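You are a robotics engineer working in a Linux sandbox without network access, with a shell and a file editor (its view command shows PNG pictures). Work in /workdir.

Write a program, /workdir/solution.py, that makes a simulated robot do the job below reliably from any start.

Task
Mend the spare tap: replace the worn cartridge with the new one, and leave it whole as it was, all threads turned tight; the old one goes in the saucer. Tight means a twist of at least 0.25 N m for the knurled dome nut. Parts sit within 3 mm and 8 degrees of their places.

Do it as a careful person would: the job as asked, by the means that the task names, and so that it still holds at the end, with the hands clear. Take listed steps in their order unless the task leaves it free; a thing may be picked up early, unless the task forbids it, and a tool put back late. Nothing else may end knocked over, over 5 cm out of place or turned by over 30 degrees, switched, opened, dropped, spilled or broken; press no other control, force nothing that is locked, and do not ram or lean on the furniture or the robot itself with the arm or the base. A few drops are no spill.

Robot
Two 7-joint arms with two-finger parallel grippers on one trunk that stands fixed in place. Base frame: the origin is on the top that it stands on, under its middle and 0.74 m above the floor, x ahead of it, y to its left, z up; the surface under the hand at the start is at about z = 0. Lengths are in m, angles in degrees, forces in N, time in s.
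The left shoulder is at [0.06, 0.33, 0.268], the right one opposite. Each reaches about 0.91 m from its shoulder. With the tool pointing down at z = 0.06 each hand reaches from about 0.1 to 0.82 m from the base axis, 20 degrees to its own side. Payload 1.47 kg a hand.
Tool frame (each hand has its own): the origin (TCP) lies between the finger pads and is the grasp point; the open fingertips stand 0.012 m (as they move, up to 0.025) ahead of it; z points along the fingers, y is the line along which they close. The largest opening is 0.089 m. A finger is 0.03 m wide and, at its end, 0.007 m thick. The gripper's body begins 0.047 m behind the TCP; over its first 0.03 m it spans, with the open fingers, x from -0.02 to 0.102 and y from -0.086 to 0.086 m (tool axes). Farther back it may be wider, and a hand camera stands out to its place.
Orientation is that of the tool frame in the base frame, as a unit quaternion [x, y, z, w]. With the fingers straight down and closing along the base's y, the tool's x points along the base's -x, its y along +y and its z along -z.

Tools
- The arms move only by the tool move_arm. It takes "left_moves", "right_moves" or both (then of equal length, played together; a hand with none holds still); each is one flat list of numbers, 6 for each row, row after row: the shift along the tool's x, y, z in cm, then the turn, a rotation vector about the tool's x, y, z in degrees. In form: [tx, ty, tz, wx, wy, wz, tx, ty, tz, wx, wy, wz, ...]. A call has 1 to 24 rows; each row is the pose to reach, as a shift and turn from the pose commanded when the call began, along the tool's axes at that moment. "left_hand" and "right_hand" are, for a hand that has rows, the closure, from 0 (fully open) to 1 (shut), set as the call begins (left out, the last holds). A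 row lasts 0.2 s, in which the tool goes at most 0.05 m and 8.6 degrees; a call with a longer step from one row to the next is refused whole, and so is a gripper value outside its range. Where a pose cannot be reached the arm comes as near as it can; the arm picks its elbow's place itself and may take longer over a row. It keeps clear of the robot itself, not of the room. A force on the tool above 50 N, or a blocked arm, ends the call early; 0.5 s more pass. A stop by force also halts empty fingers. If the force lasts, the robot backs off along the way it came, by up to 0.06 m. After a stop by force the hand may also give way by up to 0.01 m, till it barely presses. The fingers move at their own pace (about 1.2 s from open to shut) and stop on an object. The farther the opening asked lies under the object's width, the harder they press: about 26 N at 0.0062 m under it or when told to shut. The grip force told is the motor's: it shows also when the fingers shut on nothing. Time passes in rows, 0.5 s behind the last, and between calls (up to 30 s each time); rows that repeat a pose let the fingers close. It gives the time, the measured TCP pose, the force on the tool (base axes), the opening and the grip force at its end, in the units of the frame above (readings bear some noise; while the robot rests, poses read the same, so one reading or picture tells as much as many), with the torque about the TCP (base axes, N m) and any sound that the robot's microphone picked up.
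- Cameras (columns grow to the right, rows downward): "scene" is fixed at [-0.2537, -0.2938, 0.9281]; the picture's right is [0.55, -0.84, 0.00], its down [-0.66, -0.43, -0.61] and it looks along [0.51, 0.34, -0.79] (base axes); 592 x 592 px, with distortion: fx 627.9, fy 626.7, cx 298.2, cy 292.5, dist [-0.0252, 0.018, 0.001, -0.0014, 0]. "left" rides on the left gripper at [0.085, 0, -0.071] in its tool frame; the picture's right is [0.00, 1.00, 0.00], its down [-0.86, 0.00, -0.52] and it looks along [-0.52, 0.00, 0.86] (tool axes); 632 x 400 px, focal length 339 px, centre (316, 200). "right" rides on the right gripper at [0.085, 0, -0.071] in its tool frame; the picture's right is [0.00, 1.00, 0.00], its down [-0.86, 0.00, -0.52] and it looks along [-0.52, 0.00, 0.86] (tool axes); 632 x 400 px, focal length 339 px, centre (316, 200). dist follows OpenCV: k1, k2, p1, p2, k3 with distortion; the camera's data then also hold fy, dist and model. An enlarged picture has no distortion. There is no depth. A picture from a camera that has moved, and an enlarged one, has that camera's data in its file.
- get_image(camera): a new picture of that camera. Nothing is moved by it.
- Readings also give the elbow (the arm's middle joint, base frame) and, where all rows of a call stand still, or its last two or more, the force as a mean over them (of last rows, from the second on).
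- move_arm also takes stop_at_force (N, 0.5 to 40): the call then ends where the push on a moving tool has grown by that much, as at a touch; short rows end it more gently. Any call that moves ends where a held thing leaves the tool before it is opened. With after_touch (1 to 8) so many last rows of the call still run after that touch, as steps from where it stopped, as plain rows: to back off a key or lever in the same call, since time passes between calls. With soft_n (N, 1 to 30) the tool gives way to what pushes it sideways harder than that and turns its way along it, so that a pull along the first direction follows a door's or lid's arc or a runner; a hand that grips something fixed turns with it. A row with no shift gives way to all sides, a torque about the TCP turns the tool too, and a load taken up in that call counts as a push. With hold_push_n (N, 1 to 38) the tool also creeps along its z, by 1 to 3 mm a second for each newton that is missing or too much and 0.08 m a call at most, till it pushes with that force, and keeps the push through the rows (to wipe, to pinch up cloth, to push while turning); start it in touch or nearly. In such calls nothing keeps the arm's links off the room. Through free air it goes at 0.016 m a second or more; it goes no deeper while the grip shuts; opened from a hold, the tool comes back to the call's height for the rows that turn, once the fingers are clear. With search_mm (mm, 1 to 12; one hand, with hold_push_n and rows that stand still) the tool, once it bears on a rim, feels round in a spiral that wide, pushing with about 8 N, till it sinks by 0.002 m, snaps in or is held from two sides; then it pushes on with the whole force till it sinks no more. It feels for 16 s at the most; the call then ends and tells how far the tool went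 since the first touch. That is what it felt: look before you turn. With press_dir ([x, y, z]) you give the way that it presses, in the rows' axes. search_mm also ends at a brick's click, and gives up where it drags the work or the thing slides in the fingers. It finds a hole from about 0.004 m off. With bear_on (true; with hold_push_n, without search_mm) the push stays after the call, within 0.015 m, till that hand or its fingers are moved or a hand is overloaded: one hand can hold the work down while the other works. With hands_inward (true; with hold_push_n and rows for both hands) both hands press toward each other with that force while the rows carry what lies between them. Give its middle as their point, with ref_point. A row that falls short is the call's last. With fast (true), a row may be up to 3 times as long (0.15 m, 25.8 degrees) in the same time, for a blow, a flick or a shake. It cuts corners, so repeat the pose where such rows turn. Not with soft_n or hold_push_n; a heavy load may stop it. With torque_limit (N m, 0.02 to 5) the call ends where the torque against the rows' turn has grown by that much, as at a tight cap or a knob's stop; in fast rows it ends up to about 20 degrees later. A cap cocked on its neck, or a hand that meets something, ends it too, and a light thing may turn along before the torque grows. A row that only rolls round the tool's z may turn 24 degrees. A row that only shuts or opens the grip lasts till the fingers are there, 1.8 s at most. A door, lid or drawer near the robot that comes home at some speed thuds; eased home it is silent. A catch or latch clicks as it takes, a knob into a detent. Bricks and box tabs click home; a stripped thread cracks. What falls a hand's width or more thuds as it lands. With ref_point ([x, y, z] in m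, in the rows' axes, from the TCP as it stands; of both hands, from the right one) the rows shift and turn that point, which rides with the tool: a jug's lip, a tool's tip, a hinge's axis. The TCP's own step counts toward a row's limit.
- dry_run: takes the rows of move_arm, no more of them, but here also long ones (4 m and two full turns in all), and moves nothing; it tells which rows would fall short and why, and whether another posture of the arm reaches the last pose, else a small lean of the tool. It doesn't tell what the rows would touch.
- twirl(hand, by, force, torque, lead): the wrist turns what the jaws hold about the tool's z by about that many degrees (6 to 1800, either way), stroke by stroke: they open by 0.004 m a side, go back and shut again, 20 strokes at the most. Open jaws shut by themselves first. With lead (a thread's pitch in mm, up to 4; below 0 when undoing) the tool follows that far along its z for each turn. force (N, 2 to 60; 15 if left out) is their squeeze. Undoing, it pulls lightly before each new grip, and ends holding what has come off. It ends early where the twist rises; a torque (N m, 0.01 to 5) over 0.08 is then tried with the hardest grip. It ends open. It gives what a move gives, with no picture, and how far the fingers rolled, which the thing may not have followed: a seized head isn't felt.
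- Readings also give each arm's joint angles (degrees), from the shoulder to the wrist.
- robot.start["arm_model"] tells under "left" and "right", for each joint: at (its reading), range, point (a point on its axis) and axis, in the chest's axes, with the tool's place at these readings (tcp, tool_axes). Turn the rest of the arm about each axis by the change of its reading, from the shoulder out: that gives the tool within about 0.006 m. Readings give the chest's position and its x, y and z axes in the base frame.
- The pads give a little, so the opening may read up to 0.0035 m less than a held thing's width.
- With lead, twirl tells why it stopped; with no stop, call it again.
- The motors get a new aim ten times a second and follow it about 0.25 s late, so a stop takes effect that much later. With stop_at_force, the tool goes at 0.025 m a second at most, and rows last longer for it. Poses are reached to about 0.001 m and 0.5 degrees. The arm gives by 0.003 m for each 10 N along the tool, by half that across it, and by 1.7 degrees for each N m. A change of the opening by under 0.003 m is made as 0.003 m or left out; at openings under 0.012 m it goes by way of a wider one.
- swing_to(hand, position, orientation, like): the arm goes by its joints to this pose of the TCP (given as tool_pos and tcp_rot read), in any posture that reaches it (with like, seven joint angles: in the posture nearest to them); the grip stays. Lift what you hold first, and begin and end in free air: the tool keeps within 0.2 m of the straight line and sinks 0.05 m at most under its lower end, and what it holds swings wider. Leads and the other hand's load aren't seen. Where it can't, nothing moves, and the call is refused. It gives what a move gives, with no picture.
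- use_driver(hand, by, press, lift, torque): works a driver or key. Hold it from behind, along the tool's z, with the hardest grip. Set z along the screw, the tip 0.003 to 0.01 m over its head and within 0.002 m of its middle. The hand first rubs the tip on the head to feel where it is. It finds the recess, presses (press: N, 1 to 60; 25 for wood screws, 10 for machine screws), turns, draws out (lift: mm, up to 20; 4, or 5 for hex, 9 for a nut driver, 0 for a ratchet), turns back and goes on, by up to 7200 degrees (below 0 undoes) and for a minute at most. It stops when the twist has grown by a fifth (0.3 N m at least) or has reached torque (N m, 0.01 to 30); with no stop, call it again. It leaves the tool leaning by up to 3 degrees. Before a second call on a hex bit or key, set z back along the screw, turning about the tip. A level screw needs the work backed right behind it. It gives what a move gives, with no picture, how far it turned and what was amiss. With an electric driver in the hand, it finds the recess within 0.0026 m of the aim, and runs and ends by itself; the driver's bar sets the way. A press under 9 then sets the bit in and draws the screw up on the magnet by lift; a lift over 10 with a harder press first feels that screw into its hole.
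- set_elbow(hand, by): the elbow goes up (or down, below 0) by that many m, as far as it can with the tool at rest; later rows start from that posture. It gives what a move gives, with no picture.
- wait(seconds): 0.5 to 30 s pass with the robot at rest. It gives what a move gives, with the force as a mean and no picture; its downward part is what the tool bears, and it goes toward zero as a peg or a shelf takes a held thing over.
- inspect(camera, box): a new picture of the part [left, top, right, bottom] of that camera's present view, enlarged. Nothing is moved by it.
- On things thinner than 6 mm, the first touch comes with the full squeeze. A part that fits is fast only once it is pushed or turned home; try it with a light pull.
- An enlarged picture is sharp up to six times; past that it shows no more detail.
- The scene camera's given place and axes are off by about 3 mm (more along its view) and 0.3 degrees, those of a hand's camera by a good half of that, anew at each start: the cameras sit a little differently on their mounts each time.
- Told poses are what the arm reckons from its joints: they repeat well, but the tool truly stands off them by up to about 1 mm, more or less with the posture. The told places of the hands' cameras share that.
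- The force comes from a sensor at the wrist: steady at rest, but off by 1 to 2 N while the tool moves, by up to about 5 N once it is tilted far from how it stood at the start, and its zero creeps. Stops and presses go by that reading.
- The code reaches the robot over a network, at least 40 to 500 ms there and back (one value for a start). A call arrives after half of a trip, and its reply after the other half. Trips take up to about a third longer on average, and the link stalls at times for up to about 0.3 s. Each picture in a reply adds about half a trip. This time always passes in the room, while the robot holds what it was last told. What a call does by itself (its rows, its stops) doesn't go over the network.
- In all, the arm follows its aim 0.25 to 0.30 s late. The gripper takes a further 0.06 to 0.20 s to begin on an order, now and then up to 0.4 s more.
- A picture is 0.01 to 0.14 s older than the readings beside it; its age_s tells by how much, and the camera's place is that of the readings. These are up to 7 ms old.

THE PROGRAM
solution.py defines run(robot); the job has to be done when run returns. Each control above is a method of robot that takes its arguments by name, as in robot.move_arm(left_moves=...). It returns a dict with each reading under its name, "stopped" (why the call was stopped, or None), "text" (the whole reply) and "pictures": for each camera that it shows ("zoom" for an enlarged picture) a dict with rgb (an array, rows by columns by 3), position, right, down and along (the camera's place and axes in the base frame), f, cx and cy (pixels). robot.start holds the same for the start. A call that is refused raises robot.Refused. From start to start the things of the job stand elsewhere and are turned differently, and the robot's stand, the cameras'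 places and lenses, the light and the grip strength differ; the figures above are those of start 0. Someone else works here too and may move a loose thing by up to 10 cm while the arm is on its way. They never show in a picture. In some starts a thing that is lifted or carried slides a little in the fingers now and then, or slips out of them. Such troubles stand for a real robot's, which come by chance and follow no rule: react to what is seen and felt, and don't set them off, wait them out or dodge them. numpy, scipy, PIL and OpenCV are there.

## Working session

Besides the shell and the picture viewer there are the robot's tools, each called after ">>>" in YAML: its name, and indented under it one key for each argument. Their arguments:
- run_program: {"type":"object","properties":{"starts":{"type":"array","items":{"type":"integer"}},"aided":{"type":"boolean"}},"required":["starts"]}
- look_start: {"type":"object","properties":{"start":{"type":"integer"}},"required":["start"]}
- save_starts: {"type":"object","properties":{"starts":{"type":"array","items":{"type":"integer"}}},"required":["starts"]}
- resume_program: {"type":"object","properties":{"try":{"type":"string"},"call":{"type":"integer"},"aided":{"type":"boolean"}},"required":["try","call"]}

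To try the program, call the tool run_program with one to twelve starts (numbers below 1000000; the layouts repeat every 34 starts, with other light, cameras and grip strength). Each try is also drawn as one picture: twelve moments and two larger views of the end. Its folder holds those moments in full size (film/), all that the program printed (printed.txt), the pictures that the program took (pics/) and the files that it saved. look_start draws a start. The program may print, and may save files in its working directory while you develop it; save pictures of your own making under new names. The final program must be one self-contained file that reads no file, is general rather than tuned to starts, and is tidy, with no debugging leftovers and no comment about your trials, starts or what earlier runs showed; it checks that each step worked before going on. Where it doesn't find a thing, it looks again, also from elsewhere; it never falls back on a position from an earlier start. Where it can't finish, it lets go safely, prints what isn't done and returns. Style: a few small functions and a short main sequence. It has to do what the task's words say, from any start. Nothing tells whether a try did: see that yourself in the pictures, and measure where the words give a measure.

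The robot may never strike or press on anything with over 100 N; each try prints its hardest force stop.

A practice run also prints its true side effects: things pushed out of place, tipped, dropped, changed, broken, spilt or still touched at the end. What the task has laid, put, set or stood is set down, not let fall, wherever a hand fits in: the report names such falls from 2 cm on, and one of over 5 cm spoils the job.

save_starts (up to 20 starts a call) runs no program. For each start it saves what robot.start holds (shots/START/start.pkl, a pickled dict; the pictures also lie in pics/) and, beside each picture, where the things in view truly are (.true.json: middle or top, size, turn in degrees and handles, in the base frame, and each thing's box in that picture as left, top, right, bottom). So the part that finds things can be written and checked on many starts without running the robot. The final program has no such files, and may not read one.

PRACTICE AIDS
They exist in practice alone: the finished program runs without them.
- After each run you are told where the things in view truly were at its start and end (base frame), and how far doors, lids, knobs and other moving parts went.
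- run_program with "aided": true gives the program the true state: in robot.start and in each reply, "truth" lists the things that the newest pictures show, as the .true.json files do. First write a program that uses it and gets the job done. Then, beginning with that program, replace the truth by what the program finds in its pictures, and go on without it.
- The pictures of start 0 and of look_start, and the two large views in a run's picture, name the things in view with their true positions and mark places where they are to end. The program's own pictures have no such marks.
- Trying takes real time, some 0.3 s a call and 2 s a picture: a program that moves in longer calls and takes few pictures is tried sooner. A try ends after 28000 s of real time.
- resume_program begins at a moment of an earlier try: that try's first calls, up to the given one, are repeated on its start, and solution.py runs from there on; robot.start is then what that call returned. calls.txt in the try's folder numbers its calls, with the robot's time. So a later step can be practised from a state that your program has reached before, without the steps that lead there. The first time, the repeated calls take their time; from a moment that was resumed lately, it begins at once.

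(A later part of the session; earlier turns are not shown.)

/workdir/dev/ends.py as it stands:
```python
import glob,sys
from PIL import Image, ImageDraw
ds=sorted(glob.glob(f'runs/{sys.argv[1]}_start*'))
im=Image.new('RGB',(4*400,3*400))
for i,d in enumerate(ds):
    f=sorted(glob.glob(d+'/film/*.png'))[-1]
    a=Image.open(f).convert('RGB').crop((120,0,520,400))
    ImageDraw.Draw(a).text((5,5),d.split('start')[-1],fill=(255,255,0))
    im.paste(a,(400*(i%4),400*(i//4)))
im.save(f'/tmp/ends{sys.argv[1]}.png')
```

```bash
cd /workdir && cat mk.sh && ./mk.sh job.py && awk 'length>120' solution.py | head; wc -l solution.py; md5sum solution.py dev/v6/solution.py; diff dev/v6/solution.py solution.py
```

```text
#!/bin/sh
cd /workdir/dev && cat head.py kin.py parts.py arm.py see.py bench.py look.py "$@" > ../solution.py && python3 -m py_compile ../solution.py
1497 solution.py
0367a7d338a9616c0e3c2d0e4554fbd2  solution.py
8f86de4c9d465dbf035c07ac4a3b48cc  dev/v6/solution.py
203a204
>     length: float = 0  # the width of its holds from end to end, a last resort where it has rolled against something
240a242,245
> def end_to_end(x, z):
>     return [frame((x, 0, z)) @ turn("x", way) for way in (90, -90)]
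> 
> 
274c279
<     holds={0.051: spun(up(0.011))}, topple=35)
---
>     holds={0.051: spun(up(0.011)), 0.029: end_to_end(0.012, 0.0145)}, length=0.029, topple=35)
283c288
<     holds={0.0355: spun(up(0.029)), 0.0105: spun(up(0.06), 90)}, topple=24)
---
>     holds={0.0355: spun(up(0.029)), 0.0105: spun(up(0.06), 90), 0.065: end_to_end(0, 0.0325)}, length=0.065, topple=24)
289a295,298
> def cut_short(reply):
>     return reply["stopped"] or "out of reach" in reply["text"]
> 
> 
470c479
<         self.aim = self.pose if reply["stopped"] or "hold_push_n" in options else self.aim @ last
---
>         self.aim = self.pose if cut_short(reply) or "hold_push_n" in options else self.aim @ last
479c488
<             if count <= 24 or reply["stopped"]:
---
>             if count <= 24 or cut_short(reply):
1094c1103
<                     costs.append(20 * (1 - purchase(grip)) + min(righting, 100))
---
>                     costs.append(20 * (1 - purchase(grip)) + min(righting, 100) + 60 * (width == part.length))
1154,1158c1163,1164
< def lift(arm):
<     """Draw the part up, straight and slowly, till it is free."""
<     name, place = arm.holds, arm.pose @ inv(arm.grip)
<     goal = up(headroom(name, place)) @ arm.pose
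<     arm.move(goal, step=0.005, stop_at_force=20)
---
> def rises_to(arm, height):
>     arm.move(up(height - arm.pose[2, 3]) @ arm.pose, step=0.005, stop_at_force=20)
1160,1161c1166,1178
<     if arm.pose[2, 3] < goal[2, 3] - 0.01:
<         arm.move(place @ arm.grip, stop_at_force=20)
---
>     return arm.pose[2, 3] > height - 0.01
> 
> 
> def lift(arm):
>     """Draw the part up, straight and slowly, till it is free; from under an overhang, back out with it first."""
>     name, start, place = arm.holds, arm.pose, arm.pose @ inv(arm.grip)
>     height = start[2, 3] + headroom(name, place)
>     free = rises_to(arm, height)
>     if not free and not on_tap(place):
>         arm.move(start @ up(-RISE), step=0.005, stop_at_force=20)
>         free = rises_to(arm, height)
>     if not free:
>         arm.move(start, stop_at_force=8)
```

```bash
cd /workdir && mkdir -p dev/v7 && cp dev/*.py dev/v7/ 2>/dev/null; cp solution.py dev/v7/solution.py; grep -n "truth\|open(\|pickle\|imwrite\|aided\|DEV" solution.py | head; python3 -c "
for s in [562,541,491,506,476,477,478,479,480,481,482,483]: print(s, s%34)"
```

```text
562 18
541 31
491 15
506 30
476 0
477 1
478 2
479 3
480 4
481 5
482 6
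483 7
```

>>> run_program:
  starts: [562,541,491,506,476,477,478,479,480,481,482,483]

```text
start 562: the program ran to its end; ended at 880 s after 482 calls; force stops 0; side effects: none; picture: runs/044_start562/film.png
truly, at the start (base frame, m): new cartridge middle [0.245, 0.303, 0.033], turned -146.0 degrees; knurled dome nut middle [0.08, 0.17, 0.128], turned 90.0 degrees; tap handle middle [0.08, 0.135, 0.165], turned 90.0 degrees; scrap tray top [0.06, 0.46, 0.004], turned 90.0 degrees
truly, at the end (base frame, m): new cartridge middle [0.081, 0.17, 0.129], turned 90.0 degrees; knurled dome nut middle [0.08, 0.17, 0.128], turned -63.0 degrees; tap handle middle [0.079, 0.135, 0.165], turned 89.0 degrees; worn cartridge middle [0.055, 0.456, 0.037], turned -95.0 degrees; scrap tray top [0.06, 0.46, 0.004], turned 90.0 degrees; leaflet middle [-0.215, 0.143, 0.133], turned 101.0 degrees; saucer middle [0.06, 0.46, 0.012], turned 90.0 degrees
Trying to take off the handle: the handle is not where it should be.
Trying to take off the handle: the handle is not where it should be.
Trying to take off the handle: the handle is not where it should be.
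Trying to take off the nut: the nut is not where it should be.
Trying to press the handle on: the right arm cannot get there.
The tap is mended.

start 541: the program ran to its end; ended at 888 s after 556 calls; force stops 4, the hardest at 50 N; side effects: none; picture: runs/044_start541/film.png
truly, at the start (base frame, m): new cartridge middle [0.18, 0.292, 0.033], turned -117.0 degrees; knurled dome nut middle [0.08, 0.17, 0.128], turned 90.0 degrees; tap handle middle [0.08, 0.135, 0.165], turned 90.0 degrees; scrap tray top [0.06, 0.46, 0.004], turned 90.0 degrees
truly, at the end (base frame, m): knurled dome nut middle [0.08, 0.17, 0.128], turned -83.0 degrees; tap handle middle [0.08, 0.135, 0.165], turned 90.0 degrees; worn cartridge middle [0.056, 0.458, 0.037], turned -107.0 degrees; scrap tray top [0.06, 0.46, 0.004], turned 90.0 degrees; leaflet middle [-0.221, 0.203, 0.133], turned 98.0 degrees; saucer middle [0.06, 0.46, 0.012], turned 90.0 degrees
Trying to take off the handle: the handle is not where it should be.
Trying to take off the handle: the handle is not where it should be.
Trying to take off the nut: the nut does not come up.
Trying to press the handle on: the right arm was stopped on its way.
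Trying to press the handle on: the right arm was stopped on its way.
Trying to press the handle on: the right arm cannot get there.
Trying to press the handle on: the right arm was stopped on its way.
Trying to press the handle on: the right arm was stopped on its way.
Trying to press the handle on: the right arm cannot get there.
The tap is mended.

start 491: the program ran to its end; ended at 372 s after 231 calls; force stops 0; side effects: none; picture: runs/044_start491/film.png
truly, at the start (base frame, m): new cartridge middle [0.29, 0.127, 0.033], turned 101.0 degrees; knurled dome nut middle [0.13, 0.02, 0.128], turned 90.0 degrees; tap handle middle [0.13, -0.015, 0.165], turned 90.0 degrees; scrap tray top [0.241, 0.292, 0.004], turned -139.0 degrees; saucer middle [0.241, 0.292, 0.012], turned -139.0 degrees
truly, at the end (base frame, m): knurled dome nut middle [0.13, 0.02, 0.128], turned 112.0 degrees; tap handle middle [0.13, -0.015, 0.165], turned 90.0 degrees; worn cartridge middle [0.242, 0.288, 0.037], turned 120.0 degrees; scrap tray top [0.241, 0.292, 0.004], turned -139.0 degrees; leaflet middle [-0.173, 0.002, 0.133], turned 93.0 degrees; saucer middle [0.241, 0.292, 0.012], turned -139.0 degrees
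The tap is mended.

start 506: the program ran to its end; ended at 364 s after 242 calls; force stops 0; side effects: none; picture: runs/044_start506/film.png
truly, at the start (base frame, m): new cartridge middle [0.183, -0.056, 0.033], turned 136.0 degrees; knurled dome nut middle [0.17, 0.08, 0.128], turned -90.0 degrees; tap handle middle [0.17, 0.115, 0.165], turned -90.0 degrees; scrap tray top [0.091, -0.189, 0.004], turned -102.0 degrees; leaflet middle [0.42, -0.028, 0.133], turned -99.0 degrees; tape measure middle [0.52, -0.39, 0.033], turned -70.0 degrees
truly, at the end (base frame, m): knurled dome nut middle [0.17, 0.08, 0.128], turned -60.0 degrees; tap handle middle [0.17, 0.115, 0.165], turned -90.0 degrees; worn cartridge middle [0.086, -0.19, 0.037], turned -152.0 degrees; scrap tray top [0.091, -0.189, 0.004], turned -102.0 degrees; leaflet middle [0.42, -0.028, 0.133], turned -99.0 degrees; saucer middle [0.091, -0.189, 0.012], turned -102.0 degrees
The tap is mended.

start 476: the program ran to its end; ended at 717 s after 400 calls; force stops 0; side effects: none; picture: runs/044_start476/film.png
truly, at the start (base frame, m): new cartridge middle [0.238, -0.064, 0.033], turned 96.0 degrees; knurled dome nut middle [0.17, 0.08, 0.128], turned -90.0 degrees; tap handle middle [0.17, 0.115, 0.165], turned -90.0 degrees; scrap tray top [0.19, -0.21, 0.004], turned -90.0 degrees; leaflet middle [0.439, 0.171, 0.133], turned -95.0 degrees; saucer middle [0.19, -0.21, 0.012], turned -90.0 degrees
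truly, at the end (base frame, m): knurled dome nut middle [0.17, 0.08, 0.128], turned -140.0 degrees; tap handle middle [0.17, 0.115, 0.165], turned -90.0 degrees; worn cartridge middle [0.188, -0.211, 0.037], turned -133.0 degrees; scrap tray top [0.19, -0.21, 0.004], turned -90.0 degrees; leaflet middle [0.439, 0.171, 0.133], turned -95.0 degrees; saucer middle [0.19, -0.21, 0.012], turned -90.0 degrees
Trying to take off the nut: the nut does not come up.
Trying to fit the new cartridge: the new cartridge is not where it should be.
Trying to screw the nut on tight: the nut is not where it should be.
The tap is mended.

start 477: the program ran to its end; ended at 449 s after 240 calls; force stops 0; side effects: none; picture: runs/044_start477/film.png
truly, at the start (base frame, m): new cartridge middle [0.048, 0.129, 0.033], turned 2.0 degrees; knurled dome nut middle [0.17, 0.08, 0.128], turned -90.0 degrees; tap handle middle [0.17, 0.115, 0.165], turned -90.0 degrees; scrap tray top [0.166, -0.138, 0.004], turned 97.0 degrees; leaflet middle [0.437, 0.176, 0.133], turned -81.0 degrees
truly, at the end (base frame, m): knurled dome nut middle [0.17, 0.08, 0.128], turned 28.0 degrees; tap handle middle [0.17, 0.115, 0.165], turned -90.0 degrees; worn cartridge middle [0.165, -0.137, 0.037], turned -143.0 degrees; scrap tray top [0.166, -0.138, 0.004], turned 97.0 degrees; leaflet middle [0.437, 0.176, 0.133], turned -81.0 degrees; saucer middle [0.166, -0.138, 0.012], turned 97.0 degrees
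The tap is mended.

start 478: the program ran to its end; ended at 607 s after 403 calls; force stops 0; side effects: none; picture: runs/044_start478/film.png
truly, at the start (base frame, m): new cartridge middle [0.075, -0.079, 0.033], turned 18.0 degrees; knurled dome nut middle [0.17, 0.18, 0.128], turned -90.0 degrees; tap handle middle [0.17, 0.215, 0.165], turned -90.0 degrees; scrap tray top [0.19, -0.11, 0.004], turned -90.0 degrees; leaflet middle [0.421, 0.204, 0.133], turned -85.0 degrees
truly, at the end (base frame, m): knurled dome nut middle [0.17, 0.18, 0.128], turned -126.0 degrees; tap handle middle [0.17, 0.215, 0.165], turned -90.0 degrees; worn cartridge middle [0.188, -0.109, 0.037], turned -137.0 degrees; scrap tray top [0.19, -0.11, 0.004], turned -90.0 degrees; leaflet middle [0.421, 0.204, 0.133], turned -85.0 degrees; saucer middle [0.19, -0.11, 0.012], turned -90.0 degrees
Trying to fit the new cartridge: the new cartridge is not where it should be.
Trying to screw the nut on tight: the nut is not where it should be.
The tap is mended.

start 479: the program ran to its end; ended at 563 s after 329 calls; force stops 0; side effects: none; picture: runs/044_start479/film.png
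truly, at the start (base frame, m): new cartridge middle [0.036, -0.101, 0.033], turned -124.0 degrees; knurled dome nut middle [0.17, 0.13, 0.128], turned -90.0 degrees; tap handle middle [0.17, 0.165, 0.165], turned -90.0 degrees; scrap tray top [0.19, -0.021, 0.004], turned -46.0 degrees; leaflet middle [0.455, 0.174, 0.133], turned -90.0 degrees
truly, at the end (base frame, m): knurled dome nut middle [0.17, 0.13, 0.128], turned -150.0 degrees; tap handle middle [0.17, 0.165, 0.165], turned -90.0 degrees; worn cartridge middle [0.189, -0.022, 0.037], turned -90.0 degrees; scrap tray top [0.19, -0.021, 0.004], turned -47.0 degrees; saucer middle [0.19, -0.021, 0.012], turned -47.0 degrees; leaflet middle [0.455, 0.174, 0.133], turned -90.0 degrees
Trying to put the worn cartridge in the saucer: the worn cartridge is not where it should be.
Trying to screw the nut on tight: the nut is not where it should be.
The tap is mended.

start 480: the program ran to its end; ended at 390 s after 230 calls; force stops 0; side effects: none; picture: runs/044_start480/film.png
truly, at the start (base frame, m): new cartridge middle [0.091, -0.04, 0.033], turned 103.0 degrees; knurled dome nut middle [0.17, 0.08, 0.128], turned -90.0 degrees; tap handle middle [0.17, 0.115, 0.165], turned -90.0 degrees; scrap tray top [0.19, -0.21, 0.004], turned -90.0 degrees; leaflet middle [0.466, 0.194, 0.133], turned -90.0 degrees
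truly, at the end (base frame, m): knurled dome nut middle [0.17, 0.08, 0.128], turned -159.0 degrees; tap handle middle [0.17, 0.115, 0.165], turned -90.0 degrees; worn cartridge middle [0.186, -0.209, 0.037], turned -167.0 degrees; scrap tray top [0.19, -0.21, 0.004], turned -90.0 degrees; leaflet middle [0.466, 0.194, 0.133], turned -90.0 degrees; saucer middle [0.19, -0.21, 0.012], turned -90.0 degrees
The tap is mended.

start 481: the program ran to its end; ended at 416 s after 243 calls; force stops 0; side effects: none; picture: runs/044_start481/film.png
truly, at the start (base frame, m): new cartridge middle [0.014, -0.1, 0.033], turned 91.0 degrees; knurled dome nut middle [0.17, 0.08, 0.128], turned -90.0 degrees; tap handle middle [0.17, 0.115, 0.165], turned -90.0 degrees; leaflet middle [0.456, -0.005, 0.133], turned -100.0 degrees
truly, at the end (base frame, m): knurled dome nut middle [0.17, 0.08, 0.128], turned 167.0 degrees; tap handle middle [0.17, 0.115, 0.165], turned -90.0 degrees; worn cartridge middle [0.187, -0.211, 0.037], turned -91.0 degrees; scrap tray top [0.19, -0.21, 0.004], turned -90.0 degrees; leaflet middle [0.456, -0.005, 0.133], turned -100.0 degrees; saucer middle [0.19, -0.21, 0.012], turned -90.0 degrees
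The tap is mended.

start 482: the program ran to its end; ended at 387 s after 238 calls; force stops 0; side effects: none; picture: runs/044_start482/film.png
truly, at the start (base frame, m): new cartridge middle [0.127, -0.074, 0.033], turned 130.0 degrees; knurled dome nut middle [0.17, 0.08, 0.128], turned -90.0 degrees; tap handle middle [0.17, 0.115, 0.165], turned -90.0 degrees; leaflet middle [0.428, 0.035, 0.133], turned -85.0 degrees
truly, at the end (base frame, m): knurled dome nut middle [0.17, 0.08, 0.128], turned 79.0 degrees; tap handle middle [0.17, 0.115, 0.165], turned -91.0 degrees; worn cartridge middle [0.189, -0.213, 0.037], turned -139.0 degrees; scrap tray top [0.19, -0.21, 0.004], turned -90.0 degrees; leaflet middle [0.428, 0.035, 0.133], turned -85.0 degrees; saucer middle [0.19, -0.21, 0.012], turned -90.0 degrees
The tap is mended.

start 483: the program ran to its end; ended at 384 s after 239 calls; force stops 0; side effects: none; picture: runs/044_start483/film.png
truly, at the start (base frame, m): new cartridge middle [0.111, -0.04, 0.033], turned 46.0 degrees; knurled dome nut middle [0.17, 0.08, 0.128], turned -90.0 degrees; tap handle middle [0.17, 0.115, 0.165], turned -90.0 degrees; scrap tray top [0.19, -0.21, 0.004], turned -90.0 degrees; leaflet middle [0.481, 0.131, 0.133], turned -96.0 degrees; saucer middle [0.19, -0.21, 0.012], turned -90.0 degrees
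truly, at the end (base frame, m): knurled dome nut middle [0.17, 0.08, 0.128], turned -6.0 degrees; tap handle middle [0.17, 0.115, 0.165], turned -90.0 degrees; worn cartridge middle [0.19, -0.207, 0.037], turned -163.0 degrees; scrap tray top [0.19, -0.21, 0.004], turned -90.0 degrees; leaflet middle [0.481, 0.131, 0.133], turned -96.0 degrees; saucer middle [0.19, -0.21, 0.012], turned -90.0 degrees
The tap is mended.
```

```bash
cd /workdir && python3 dev/ends.py 044; ls /tmp/ends044*; cat runs/044_start541/printed.txt; grep -n -i "stop\|force" runs/044_start541/calls.txt | head -60; head -5 runs/044_start541/calls.txt
```

```text
/tmp/ends044.png
Trying to take off the handle: the handle is not where it should be.
Trying to take off the handle: the handle is not where it should be.
Trying to take off the nut: the nut does not come up.
Trying to press the handle on: the right arm was stopped on its way.
Trying to press the handle on: the right arm was stopped on its way.
Trying to press the handle on: the right arm cannot get there.
Trying to press the handle on: the right arm was stopped on its way.
Trying to press the handle on: the right arm was stopped on its way.
Trying to press the handle on: the right arm cannot get there.
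The tap is mended.
1 1.8 s move_arm
2 3.4 s swing_to
3 3.5 s dry_run
4 5.3 s move_arm
5 11.9 s swing_to
```

View /tmp/ends044.png

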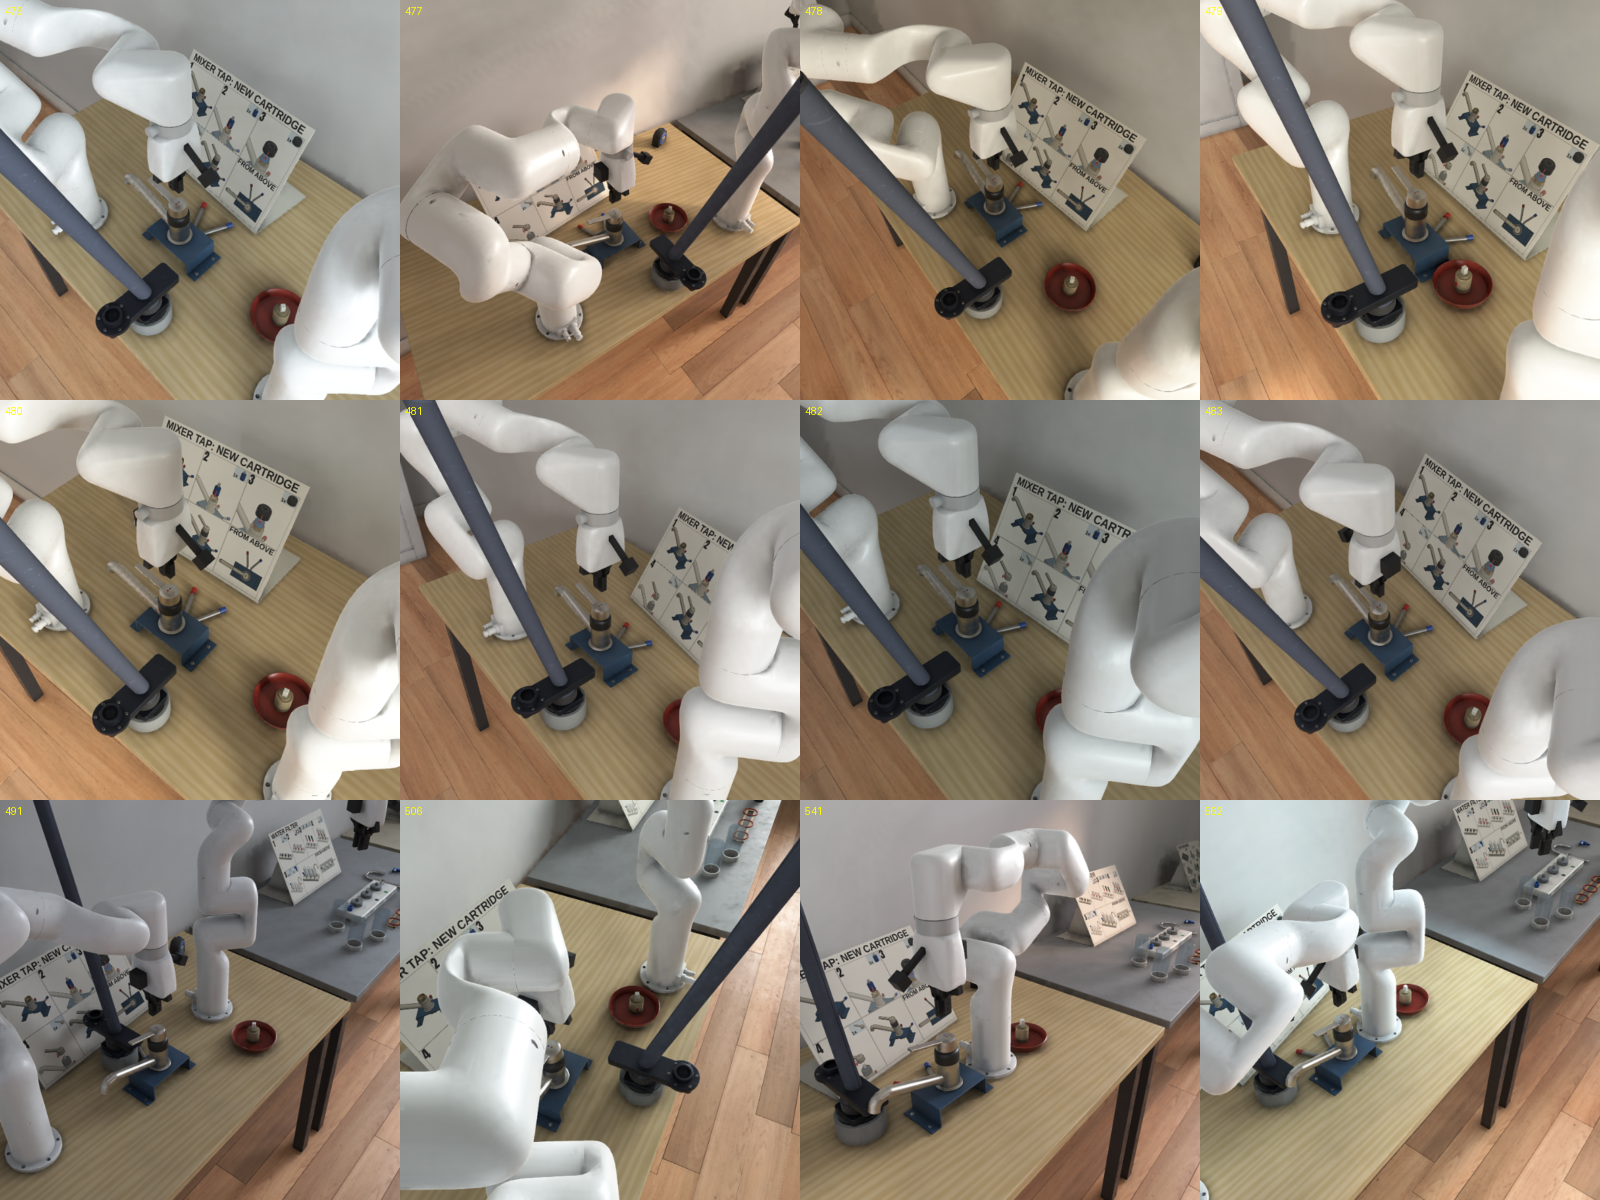

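View /workdir/runs/044_start541/film.png

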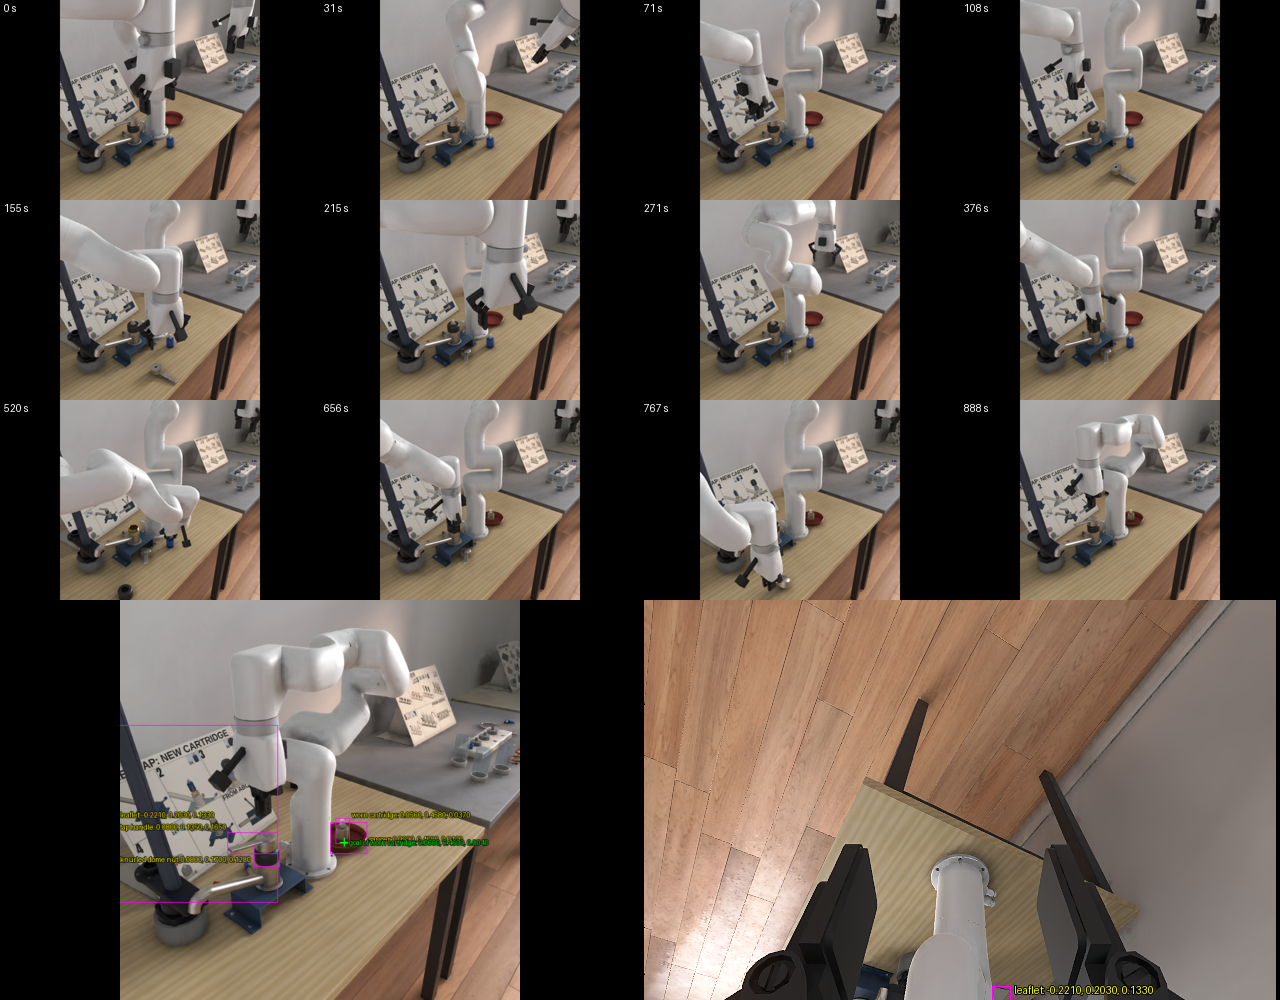

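```bash
cd /workdir && ls runs/044_start541 runs/044_start541/film; sed -n 440,556p runs/044_start541/calls.txt | tr '\n' ';'; ls runs/044_start541/pics | tail -80 | tr '\n' ' '
```

```text
runs/044_start541:
calls.txt
film
film.png
pics
printed.txt
solution.py

runs/044_start541/film:
00_0s.png
01_31s.png
02_71s.png
03_108s.png
04_155s.png
05_215s.png
06_271s.png
07_376s.png
08_520s.png
09_656s.png
10_767s.png
11_888s.png
440 687.2 s move_arm;441 688.6 s swing_to;442 689.8 s move_arm;443 690.6 s move_arm;444 696.1 s move_arm;445 697.4 s swing_to;446 698.6 s move_arm;447 699.4 s move_arm;448 704.7 s move_arm;449 706.6 s move_arm;450 707.4 s move_arm;451 712.7 s move_arm;452 714.0 s swing_to;453 715.2 s move_arm;454 716.1 s move_arm;455 721.5 s move_arm;456 723.0 s swing_to;457 724.2 s move_arm;458 727.2 s move_arm;459 732.5 s move_arm;460 734.6 s swing_to;461 736.4 s swing_to;462 740.4 s swing_to;463 740.5 s dry_run;464 740.6 s get_image;465 740.8 s inspect;466 743.0 s move_arm;467 745.6 s move_arm;468 747.0 s move_arm;469 750.6 s move_arm;470 753.8 s swing_to;471 754.7 s swing_to;472 754.8 s dry_run;473 756.4 s move_arm;474 757.3 s move_arm;475 759.8 s move_arm;476 760.8 s move_arm;477 762.7 s swing_to;478 763.8 s swing_to;479 763.9 s dry_run;480 764.7 s move_arm;481 767.5 s move_arm;482 768.7 s move_arm;483 771.1 s swing_to;484 771.2 s dry_run;485 772.0 s move_arm;486 775.0 s move_arm;487 776.3 s move_arm;488 777.8 s swing_to;489 777.9 s dry_run;490 778.7 s move_arm;491 781.9 s move_arm;492 783.1 s move_arm;493 784.8 s move_arm;494 786.6 s move_arm;495 789.9 s swing_to;496 790.0 s dry_run;497 790.1 s get_image;498 790.2 s inspect;499 794.1 s swing_to;500 794.1 s dry_run;501 794.2 s get_image;502 794.4 s inspect;503 799.1 s swing_to;504 799.2 s dry_run;505 799.3 s get_image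;506 799.5 s inspect;507 802.3 s move_arm;508 805.5 s swing_to;509 805.5 s dry_run;510 805.6 s get_image;511 805.8 s inspect;512 807.0 s move_arm;513 809.6 s move_arm;514 811.5 s move_arm;515 815.1 s move_arm;516 818.9 s move_arm;517 824.0 s swing_to;518 824.0 s dry_run;519 824.8 s move_arm;520 828.2 s move_arm;521 830.4 s move_arm;522 831.6 s move_arm;523 833.2 s move_arm;524 836.8 s swing_to;525 840.1 s swing_to;526 841.3 s move_arm;527 844.8 s swing_to;528 848.0 s swing_to;529 848.1 s dry_run;530 848.1 s get_image;531 848.3 s inspect;532 849.5 s move_arm;533 852.1 s move_arm;534 854.0 s move_arm;535 857.9 s move_arm;536 860.2 s swing_to;537 861.6 s swing_to;538 863.0 s swing_to;539 864.3 s swing_to;540 864.4 s dry_run;541 865.2 s move_arm;542 866.1 s move_arm;543 868.9 s move_arm;544 874.5 s move_arm;545 875.7 s move_arm;546 877.4 s move_arm;547 879.0 s move_arm;548 880.0 s move_arm;549 884.1 s move_arm;550 886.3 s move_arm;551 887.8 s move_arm;201_zoom.json 201_zoom.png 205_left.json 205_left.png 206_zoom.json 206_zoom.png 211_left.json 211_left.png 212_zoom.json 212_zoom.png 289_right.json 289_right.png 290_zoom.json 290_zoom.png 295_right.json 295_right.png 296_zoom.json 296_zoom.png 301_right.json 301_right.png 302_zoom.json 302_zoom.png 346_left.json 346_left.png 347_zoom.json 347_zoom.png 348_zoom.json 348_zoom.png 354_left.json 354_left.png 355_zoom.json 355_zoom.png 356_left.json 356_left.png 357_zoom.json 357_zoom.png 361_left.json 361_left.png 362_zoom.json 362_zoom.png 369_left.json 369_left.png 370_zoom.json 370_zoom.png 375_left.json 375_left.png 376_zoom.json 376_zoom.png 384_right.json 384_right.png 385_zoom.json 385_zoom.png 413_right.json 413_right.png 414_zoom.json 414_zoom.png 517_right.json 517_right.png 518_zoom.json 518_zoom.png 551_right.json 551_right.png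 552_zoom.json 552_zoom.png 555_right.json 555_right.png 556_zoom.json 556_zoom.png 559_right.json 559_right.png 560_zoom.json 560_zoom.png 564_right.json 564_right.png 565_zoom.json 565_zoom.png 585_left.json 585_left.png 586_zoom.json 586_zoom.png 
```

```bash
cd /workdir && cat dev/arm.py
```

```text
# ---------------------------------------------------------------- the arms

def cut_short(reply):
    return reply["stopped"] or "out of reach" in reply["text"]


class Arm:
    """One arm: finds clear postures and ways, and runs them."""

    def __init__(self, bench, side):
        self.bench, self.side = bench, side
        self.chain = Chain(bench.state["arm_model"][side], np.array(bench.state["chest position"]))
        self.aim = self.pose  # the pose last commanded
        self.holds = None  # the part in the jaws
        self.grip, self.width = None, None  # the tool's pose on it, and its width there
        self.rough = False  # whether that is a makeshift grip
        self.at_tap = None  # the posture in which the tap was measured
        self.refused = [np.full(7, 9.0)]  # postures that the robot would not swing to

    def __getitem__(self, reading):
        return np.array(self.bench.state[f"{self.side}_{reading}"])

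    @property
    def pose(self):
        return frame(self["tool_pos"], Rot.from_quat(self["tcp_rot"]).as_matrix())

    @property
    def q(self):
        return np.radians(self["joint angles"])

    def hand(self, opening=None):
        """Balls of the gripper and of what it holds."""
        balls = hand_balls(self["opening"] if opening is None else opening)
        return np.vstack([balls, carried(inv(self.grip), PARTS[self.holds].balls)]) if self.holds else balls

    def bulk(self, q):
        """Balls of the arm in that posture, with the berth that the other arm has to give it."""
        centres, radii, _ = self.chain.outline(q[None], self.hand())
        return np.vstack([np.c_[centres[0], radii], self.chain.column]) + (0, 0, 0, 0.014)

    def room(self, q, hand, over=None, alone=False):
        """Least gaps (2, n) to the robot itself and to the bench, but for what is to be gripped at `over`."""
        centres, radii, link = self.chain.outline(q, hand)
        near, far, free = link <= 1, link >= 4, link >= 2
        own = norm(centres[:, near, None] - centres[:, None, far], axis=3) - radii[near, None] - radii[far]
        rest = np.vstack([MAST] + [arm.bulk(PARKED if alone else arm.q) for arm in self.bench.arms if arm is not self])
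        robot = [own.min((1, 2)), gaps(centres, radii, rest), gaps(centres[:, free], radii[free], self.chain.column)]
        return np.array([np.min(robot, 0), self.bench.room(centres[:, free], radii[free], over)])

    def guesses(self, goals, like):
        """A posture for each goal pose to solve from: random ones that face it, and some like the given one."""
        least, most = [-20, -60, -70, 90, -40, 30, -170], [20, 30, 70, 165, 40, 110, 170]
        q = np.radians(RANDOM.uniform(least, most, (len(goals), 7)))
        dx, dy, _ = ((goals @ up(-0.25))[:, :3, 3] - self.chain.point[1]).T
        q[:, 0] += np.arctan2(dy, dx) * self.chain.axis[0, 2] - q[:, 2]
        q[::4, :6] = like[:6]
        return q

    def postures(self, goals, opening, rise=RISE, seeds=20, like=None, alone=False):
        """For each goal pose, the best hover posture from which the hand can come down on it, and its cost."""
        goals = np.repeat(goals, seeds, 0)
        low, good = self.chain.solve(goals, self.guesses(goals, self.q if like is None else like))
        middle = self.chain.solve(goals @ up(-rise / 2), low, 10)[0]
        high, reached = self.chain.solve(goals @ up(-rise), middle, 10)
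        over = goals[0, :3, 3] if rise else None
        gap = np.min([self.room(q, hand_balls(opening), over, alone) for q in (low, middle, high)], 0)
        slack = self.chain.slack(np.array([low, high])).min(0)
        elbow = self.chain.frames(low)[:, 2, 2] @ np.r_[self.chain.point[3], 1]
        cost = ((np.maximum(0, 0.04 - gap) / 0.012) ** 2).sum(0) + np.maximum(0, 2 - slack / 10) ** 2  # cramped
        cost += 8 * (0.57 - elbow) + 30 * (1 + goals[:, 2, 2]) + abs(high[:, [2, 4]]).sum(1)  # low, leaning or twisted
        cost += norm(high - low, axis=1) + 0.2 * norm(high - self.q, axis=1)  # far to go
        cost += 15 * np.exp(-(cdist(high, self.refused) / 0.6) ** 2).sum(1)
        if like is not None:
            cost += norm((high - like)[:, :6], axis=1)
        good &= reached & (gap[0] > 0.002) & (gap[1] > 0.002 - 0.002 * min(self.bench.tries, 6)) & (slack > 3)
        good &= (high[:, 5] > 0) & (abs(high[:, [2, 4]]) < 1.7).all(1)
        cost[~good] = np.inf
        best = cost.reshape(-1, seeds).argmin(1) + np.arange(0, len(goals), seeds)
        return high[best], cost[best]

    def route(self, goal):
        """Postures on a clear way to the goal posture: by choice a roomy way, and a low one with a part in hand."""
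        for margin, height in ((0.03, 0.07 if self.holds else 0.25), (0.018, 0.18)):
            way = self.way_through(self.waypoints(goal, height), margin)
            if way is not None:
                return way
        raise Blocked(f"the {self.side} arm finds no clear way")

    def waypoints(self, goal, height):
        """The present posture, the goal posture, and others scattered between and above them."""
        ends, count = np.array([self.q, goal]), 500
        above = [self.chain.solve(up(rise) @ self.chain.poses(ends), ends, 15)[0]
                 for rise in (0.05, 0.1, 0.16, 0.24, 0.32)]
        between = ends[0] + RANDOM.uniform(-0.2, 1.2, (count, 2)).clip(0, 1).repeat([6, 1], 1) * (ends[1] - ends[0])
        between[::2, 6] = RANDOM.uniform(-2.8, 2.8, count // 2)
        poses = self.chain.poses(between)
        poses[:, :2, 3] += RANDOM.normal(0, 0.12, (count, 2))
        poses[:, 2, 3] = 0.09 + RANDOM.exponential(height, count)
        others = np.vstack([*above, self.chain.solve(poses, between + RANDOM.normal(0, 0.1, (count, 7)), 12)[0]])
        return np.vstack([ends, others[self.chain.slack(others) > 3]])

    def way_through(self, nodes, margin):
        """The shortest clear way from the first posture to the second by way of the others, or None."""
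        hand, ends = self.hand(), nodes[:2]
        lean = min(0.65, -self.chain.poses(ends)[:, 2, 2].max() - 0.15) if self.holds else -0.35

        def margins(q):
            """The gaps to the robot, to the bench, and to the height below which something may have been put."""
            rows = self.chain.poses(q)[:, 2]
            height = (rows[:, :3] @ hand[:, :3].T + rows[:, 3:] - hand[:, 3]).min(1)
            return np.vstack([self.room(q, hand), height + 0.035 - CARRY])

        def clear(q):
            need = np.minimum(margin, (at_ends + 0.02 * cdist(q, ends)).min(-1))
            return (margins(q) > need).all(0) & (-self.chain.poses(q)[:, 2, 2] > lean)

        at_ends = margins(ends)[:, None] - 0.003
        nodes, weights = np.vstack([ends, nodes[2:][clear(nodes[2:])]]), (1, 1.5, 1, 1, 0.7, 0.7, 0.4)
        length, track, tried = cdist(nodes * weights, nodes * weights), self.chain.poses(nodes)[:, :3, 3], set()
        cost = (length + 4 * cdist(track, track) + 0.3) * (track[:, 2, None] + track[:, 2] if self.holds else 0.4)
        for _ in range(150):
            before, way = dijkstra(cost, indices=1, return_predecessors=True)[1], [0]
            while before[way[-1]] >= 0:
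                way.append(before[way[-1]])
            if way == [0]:
                break
            legs = set(zip(way, way[1:])) - tried
            for a, b in legs:
                line = np.linspace(nodes[a], nodes[b], 3 + int(abs(nodes[a] - nodes[b]).max() / 0.04))
                barred = line[~clear(line)]
                if len(barred):
                    off = norm((nodes - barred[len(barred) // 2]) * weights, axis=1)
                    cost += 0.4 * np.exp((length - off - off[:, None]) / 0.07)  # shun every leg that passes near there
                    cost[a, b] = cost[b, a] = np.inf
                else:
                    tried.add((a, b))
            if legs <= tried:
                return nodes[way[1:]]
        return None

    def swing(self, q, pose=None, halvings=7):
        """Go to the posture by the joints, in legs short enough to be taken as planned, and gently with a part."""
        line = self.chain.poses(np.linspace(self.q, q, 11))
        track = line[:, :3, 3]
        bulge = norm(track - np.linspace(track[0], track[-1], 11), axis=1).max()
        dip = track[[0, -1], 2].min() - track[:, 2].min()
        if bulge > 0.12 or dip > 0.03 or self.holds and norm(track[-1] - track[0]) > 0.09:
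            if not halvings:
                raise Blocked(f"the {self.side} arm does not keep to the planned way")
            self.swing((self.q + q) / 2, None, halvings - 1)
            return self.swing(q, pose, halvings - 1)
        pose = line[-1] if pose is None else pose
        self.refused.append(q)
        reply = self.bench.call("swing_to", hand=self.side, position=pose[:3, 3].tolist(), like=np.degrees(q).tolist(),
                                orientation=Rot.from_matrix(pose[:3, :3]).as_quat().tolist())
        self.refused.pop()
        self.aim = self.pose if reply["stopped"] else pose
        if reply["stopped"]:
            raise Trouble(f"the {self.side} arm was stopped on its way")

    def travel(self, q, pose=None):
        for via in self.route(q)[:-1]:
            self.swing(via)
        self.swing(q, pose)

    def approach(self, goals, opening, above=None, rise=RISE):
        """Hover at the goal pose that is best to reach (`above` it, or back by `rise`), and return its number."""
        like = self.at_tap if goals[0][2, 3] > 0.11 and rise else None
        for seeds in (20, 80):
            hovers, costs = self.postures(goals, opening, rise, seeds, like)
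            for k in cheapest(costs, 3):
                pose = goals[k] @ up(-rise) if above is None else above @ goals[k]
                with suppress(Blocked):
                    self.travel(self.chain.solve(pose, hovers[[k]])[0][0], pose)
                    if self.reaches(goals[k]):
                        return k
        raise Blocked(f"the {self.side} arm cannot get there")

    def reaches(self, goal):
        shift, spin = step_between(self.aim, goal)
        reply = self.bench.call("dry_run", **{f"{self.side}_moves": np.r_[100 * shift, spin].tolist()})
        return "short" not in reply["text"]

    def rows(self, rows, **options):
        reply = self.bench.call("move_arm", **{f"{self.side}_moves": np.ravel(rows).tolist()}, **options)
        last = frame(np.array(rows[-1][:3]) / 100, Rot.from_rotvec(rows[-1][3:], degrees=True).as_matrix())
        self.aim = self.pose if cut_short(reply) or "hold_push_n" in options else self.aim @ last
        return reply

    def move(self, goal, step=0.02, **options):
        """Go straight to the pose, `step` a row."""
        while True:
            shift, spin = step_between(self.aim, goal)
            count = int(np.ceil(max(norm(shift) / step, norm(spin) / 8, 1)))
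            reply = self.rows([np.r_[100 * shift, spin] * k / count for k in range(1, min(count, 24) + 1)], **options)
            if count <= 24 or cut_short(reply):
                return reply

    def settle(self, goal):
        """Go to the pose in free air, and take up what error is left."""
        self.move(goal)
        if norm(self.pose[:3, 3] - goal[:3, 3]) > 0.0008:
            self.aim = self.pose
            self.move(goal)

    def roll(self, degrees, sink=0.0, step=24, **options):
        count = int(np.ceil(abs(degrees) / step)) or 1
        return self.rows(np.linspace(0, [0, 0, 100 * sink, 0, 0, degrees], count + 1)[1:], **options)

    def jaws(self, opening):
        self.rows([[0.0] * 6], **{f"{self.side}_hand": float(np.clip(1 - opening / WIDE, 0, 1))})

    def rolled(self, q, degrees):
        """The posture with the hand rolled about its z by the last joint alone."""
        sense = np.sign(self.chain.axis[6] @ self.chain.tool[:3, 2])
        return q + sense * np.multiply.outer(np.radians(degrees), np.eye(7)[6])

    def free_roll(self, opening):
        """The ends of a clear roll of up to 240 degrees about the wrist's middle, from where the hand stands."""
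        turns = np.arange(-350, 351, 5)
        q = self.rolled(self.q, turns)
        hand = np.vstack([carried(up(-rise), hand_balls(opening)) for rise in (0, 0.035, 0.07)])
        gap = self.room(q, hand, self.pose[:3, 3])
        barred = (gap < np.minimum([[0.008], [0.015]], gap[:, turns == 0] - 0.002)).any(0)
        straight = turns[abs(q[:, 6]).argmin()]
        low = np.max(turns[barred & (turns < 0)] + 5, initial=straight - 160)
        high = np.min(turns[barred & (turns > 0)] - 5, initial=straight + 160)
        half = min(120, (high - low) / 2)
        middle = np.clip(straight, low + half, high - half)
        return middle - half, middle + half
```

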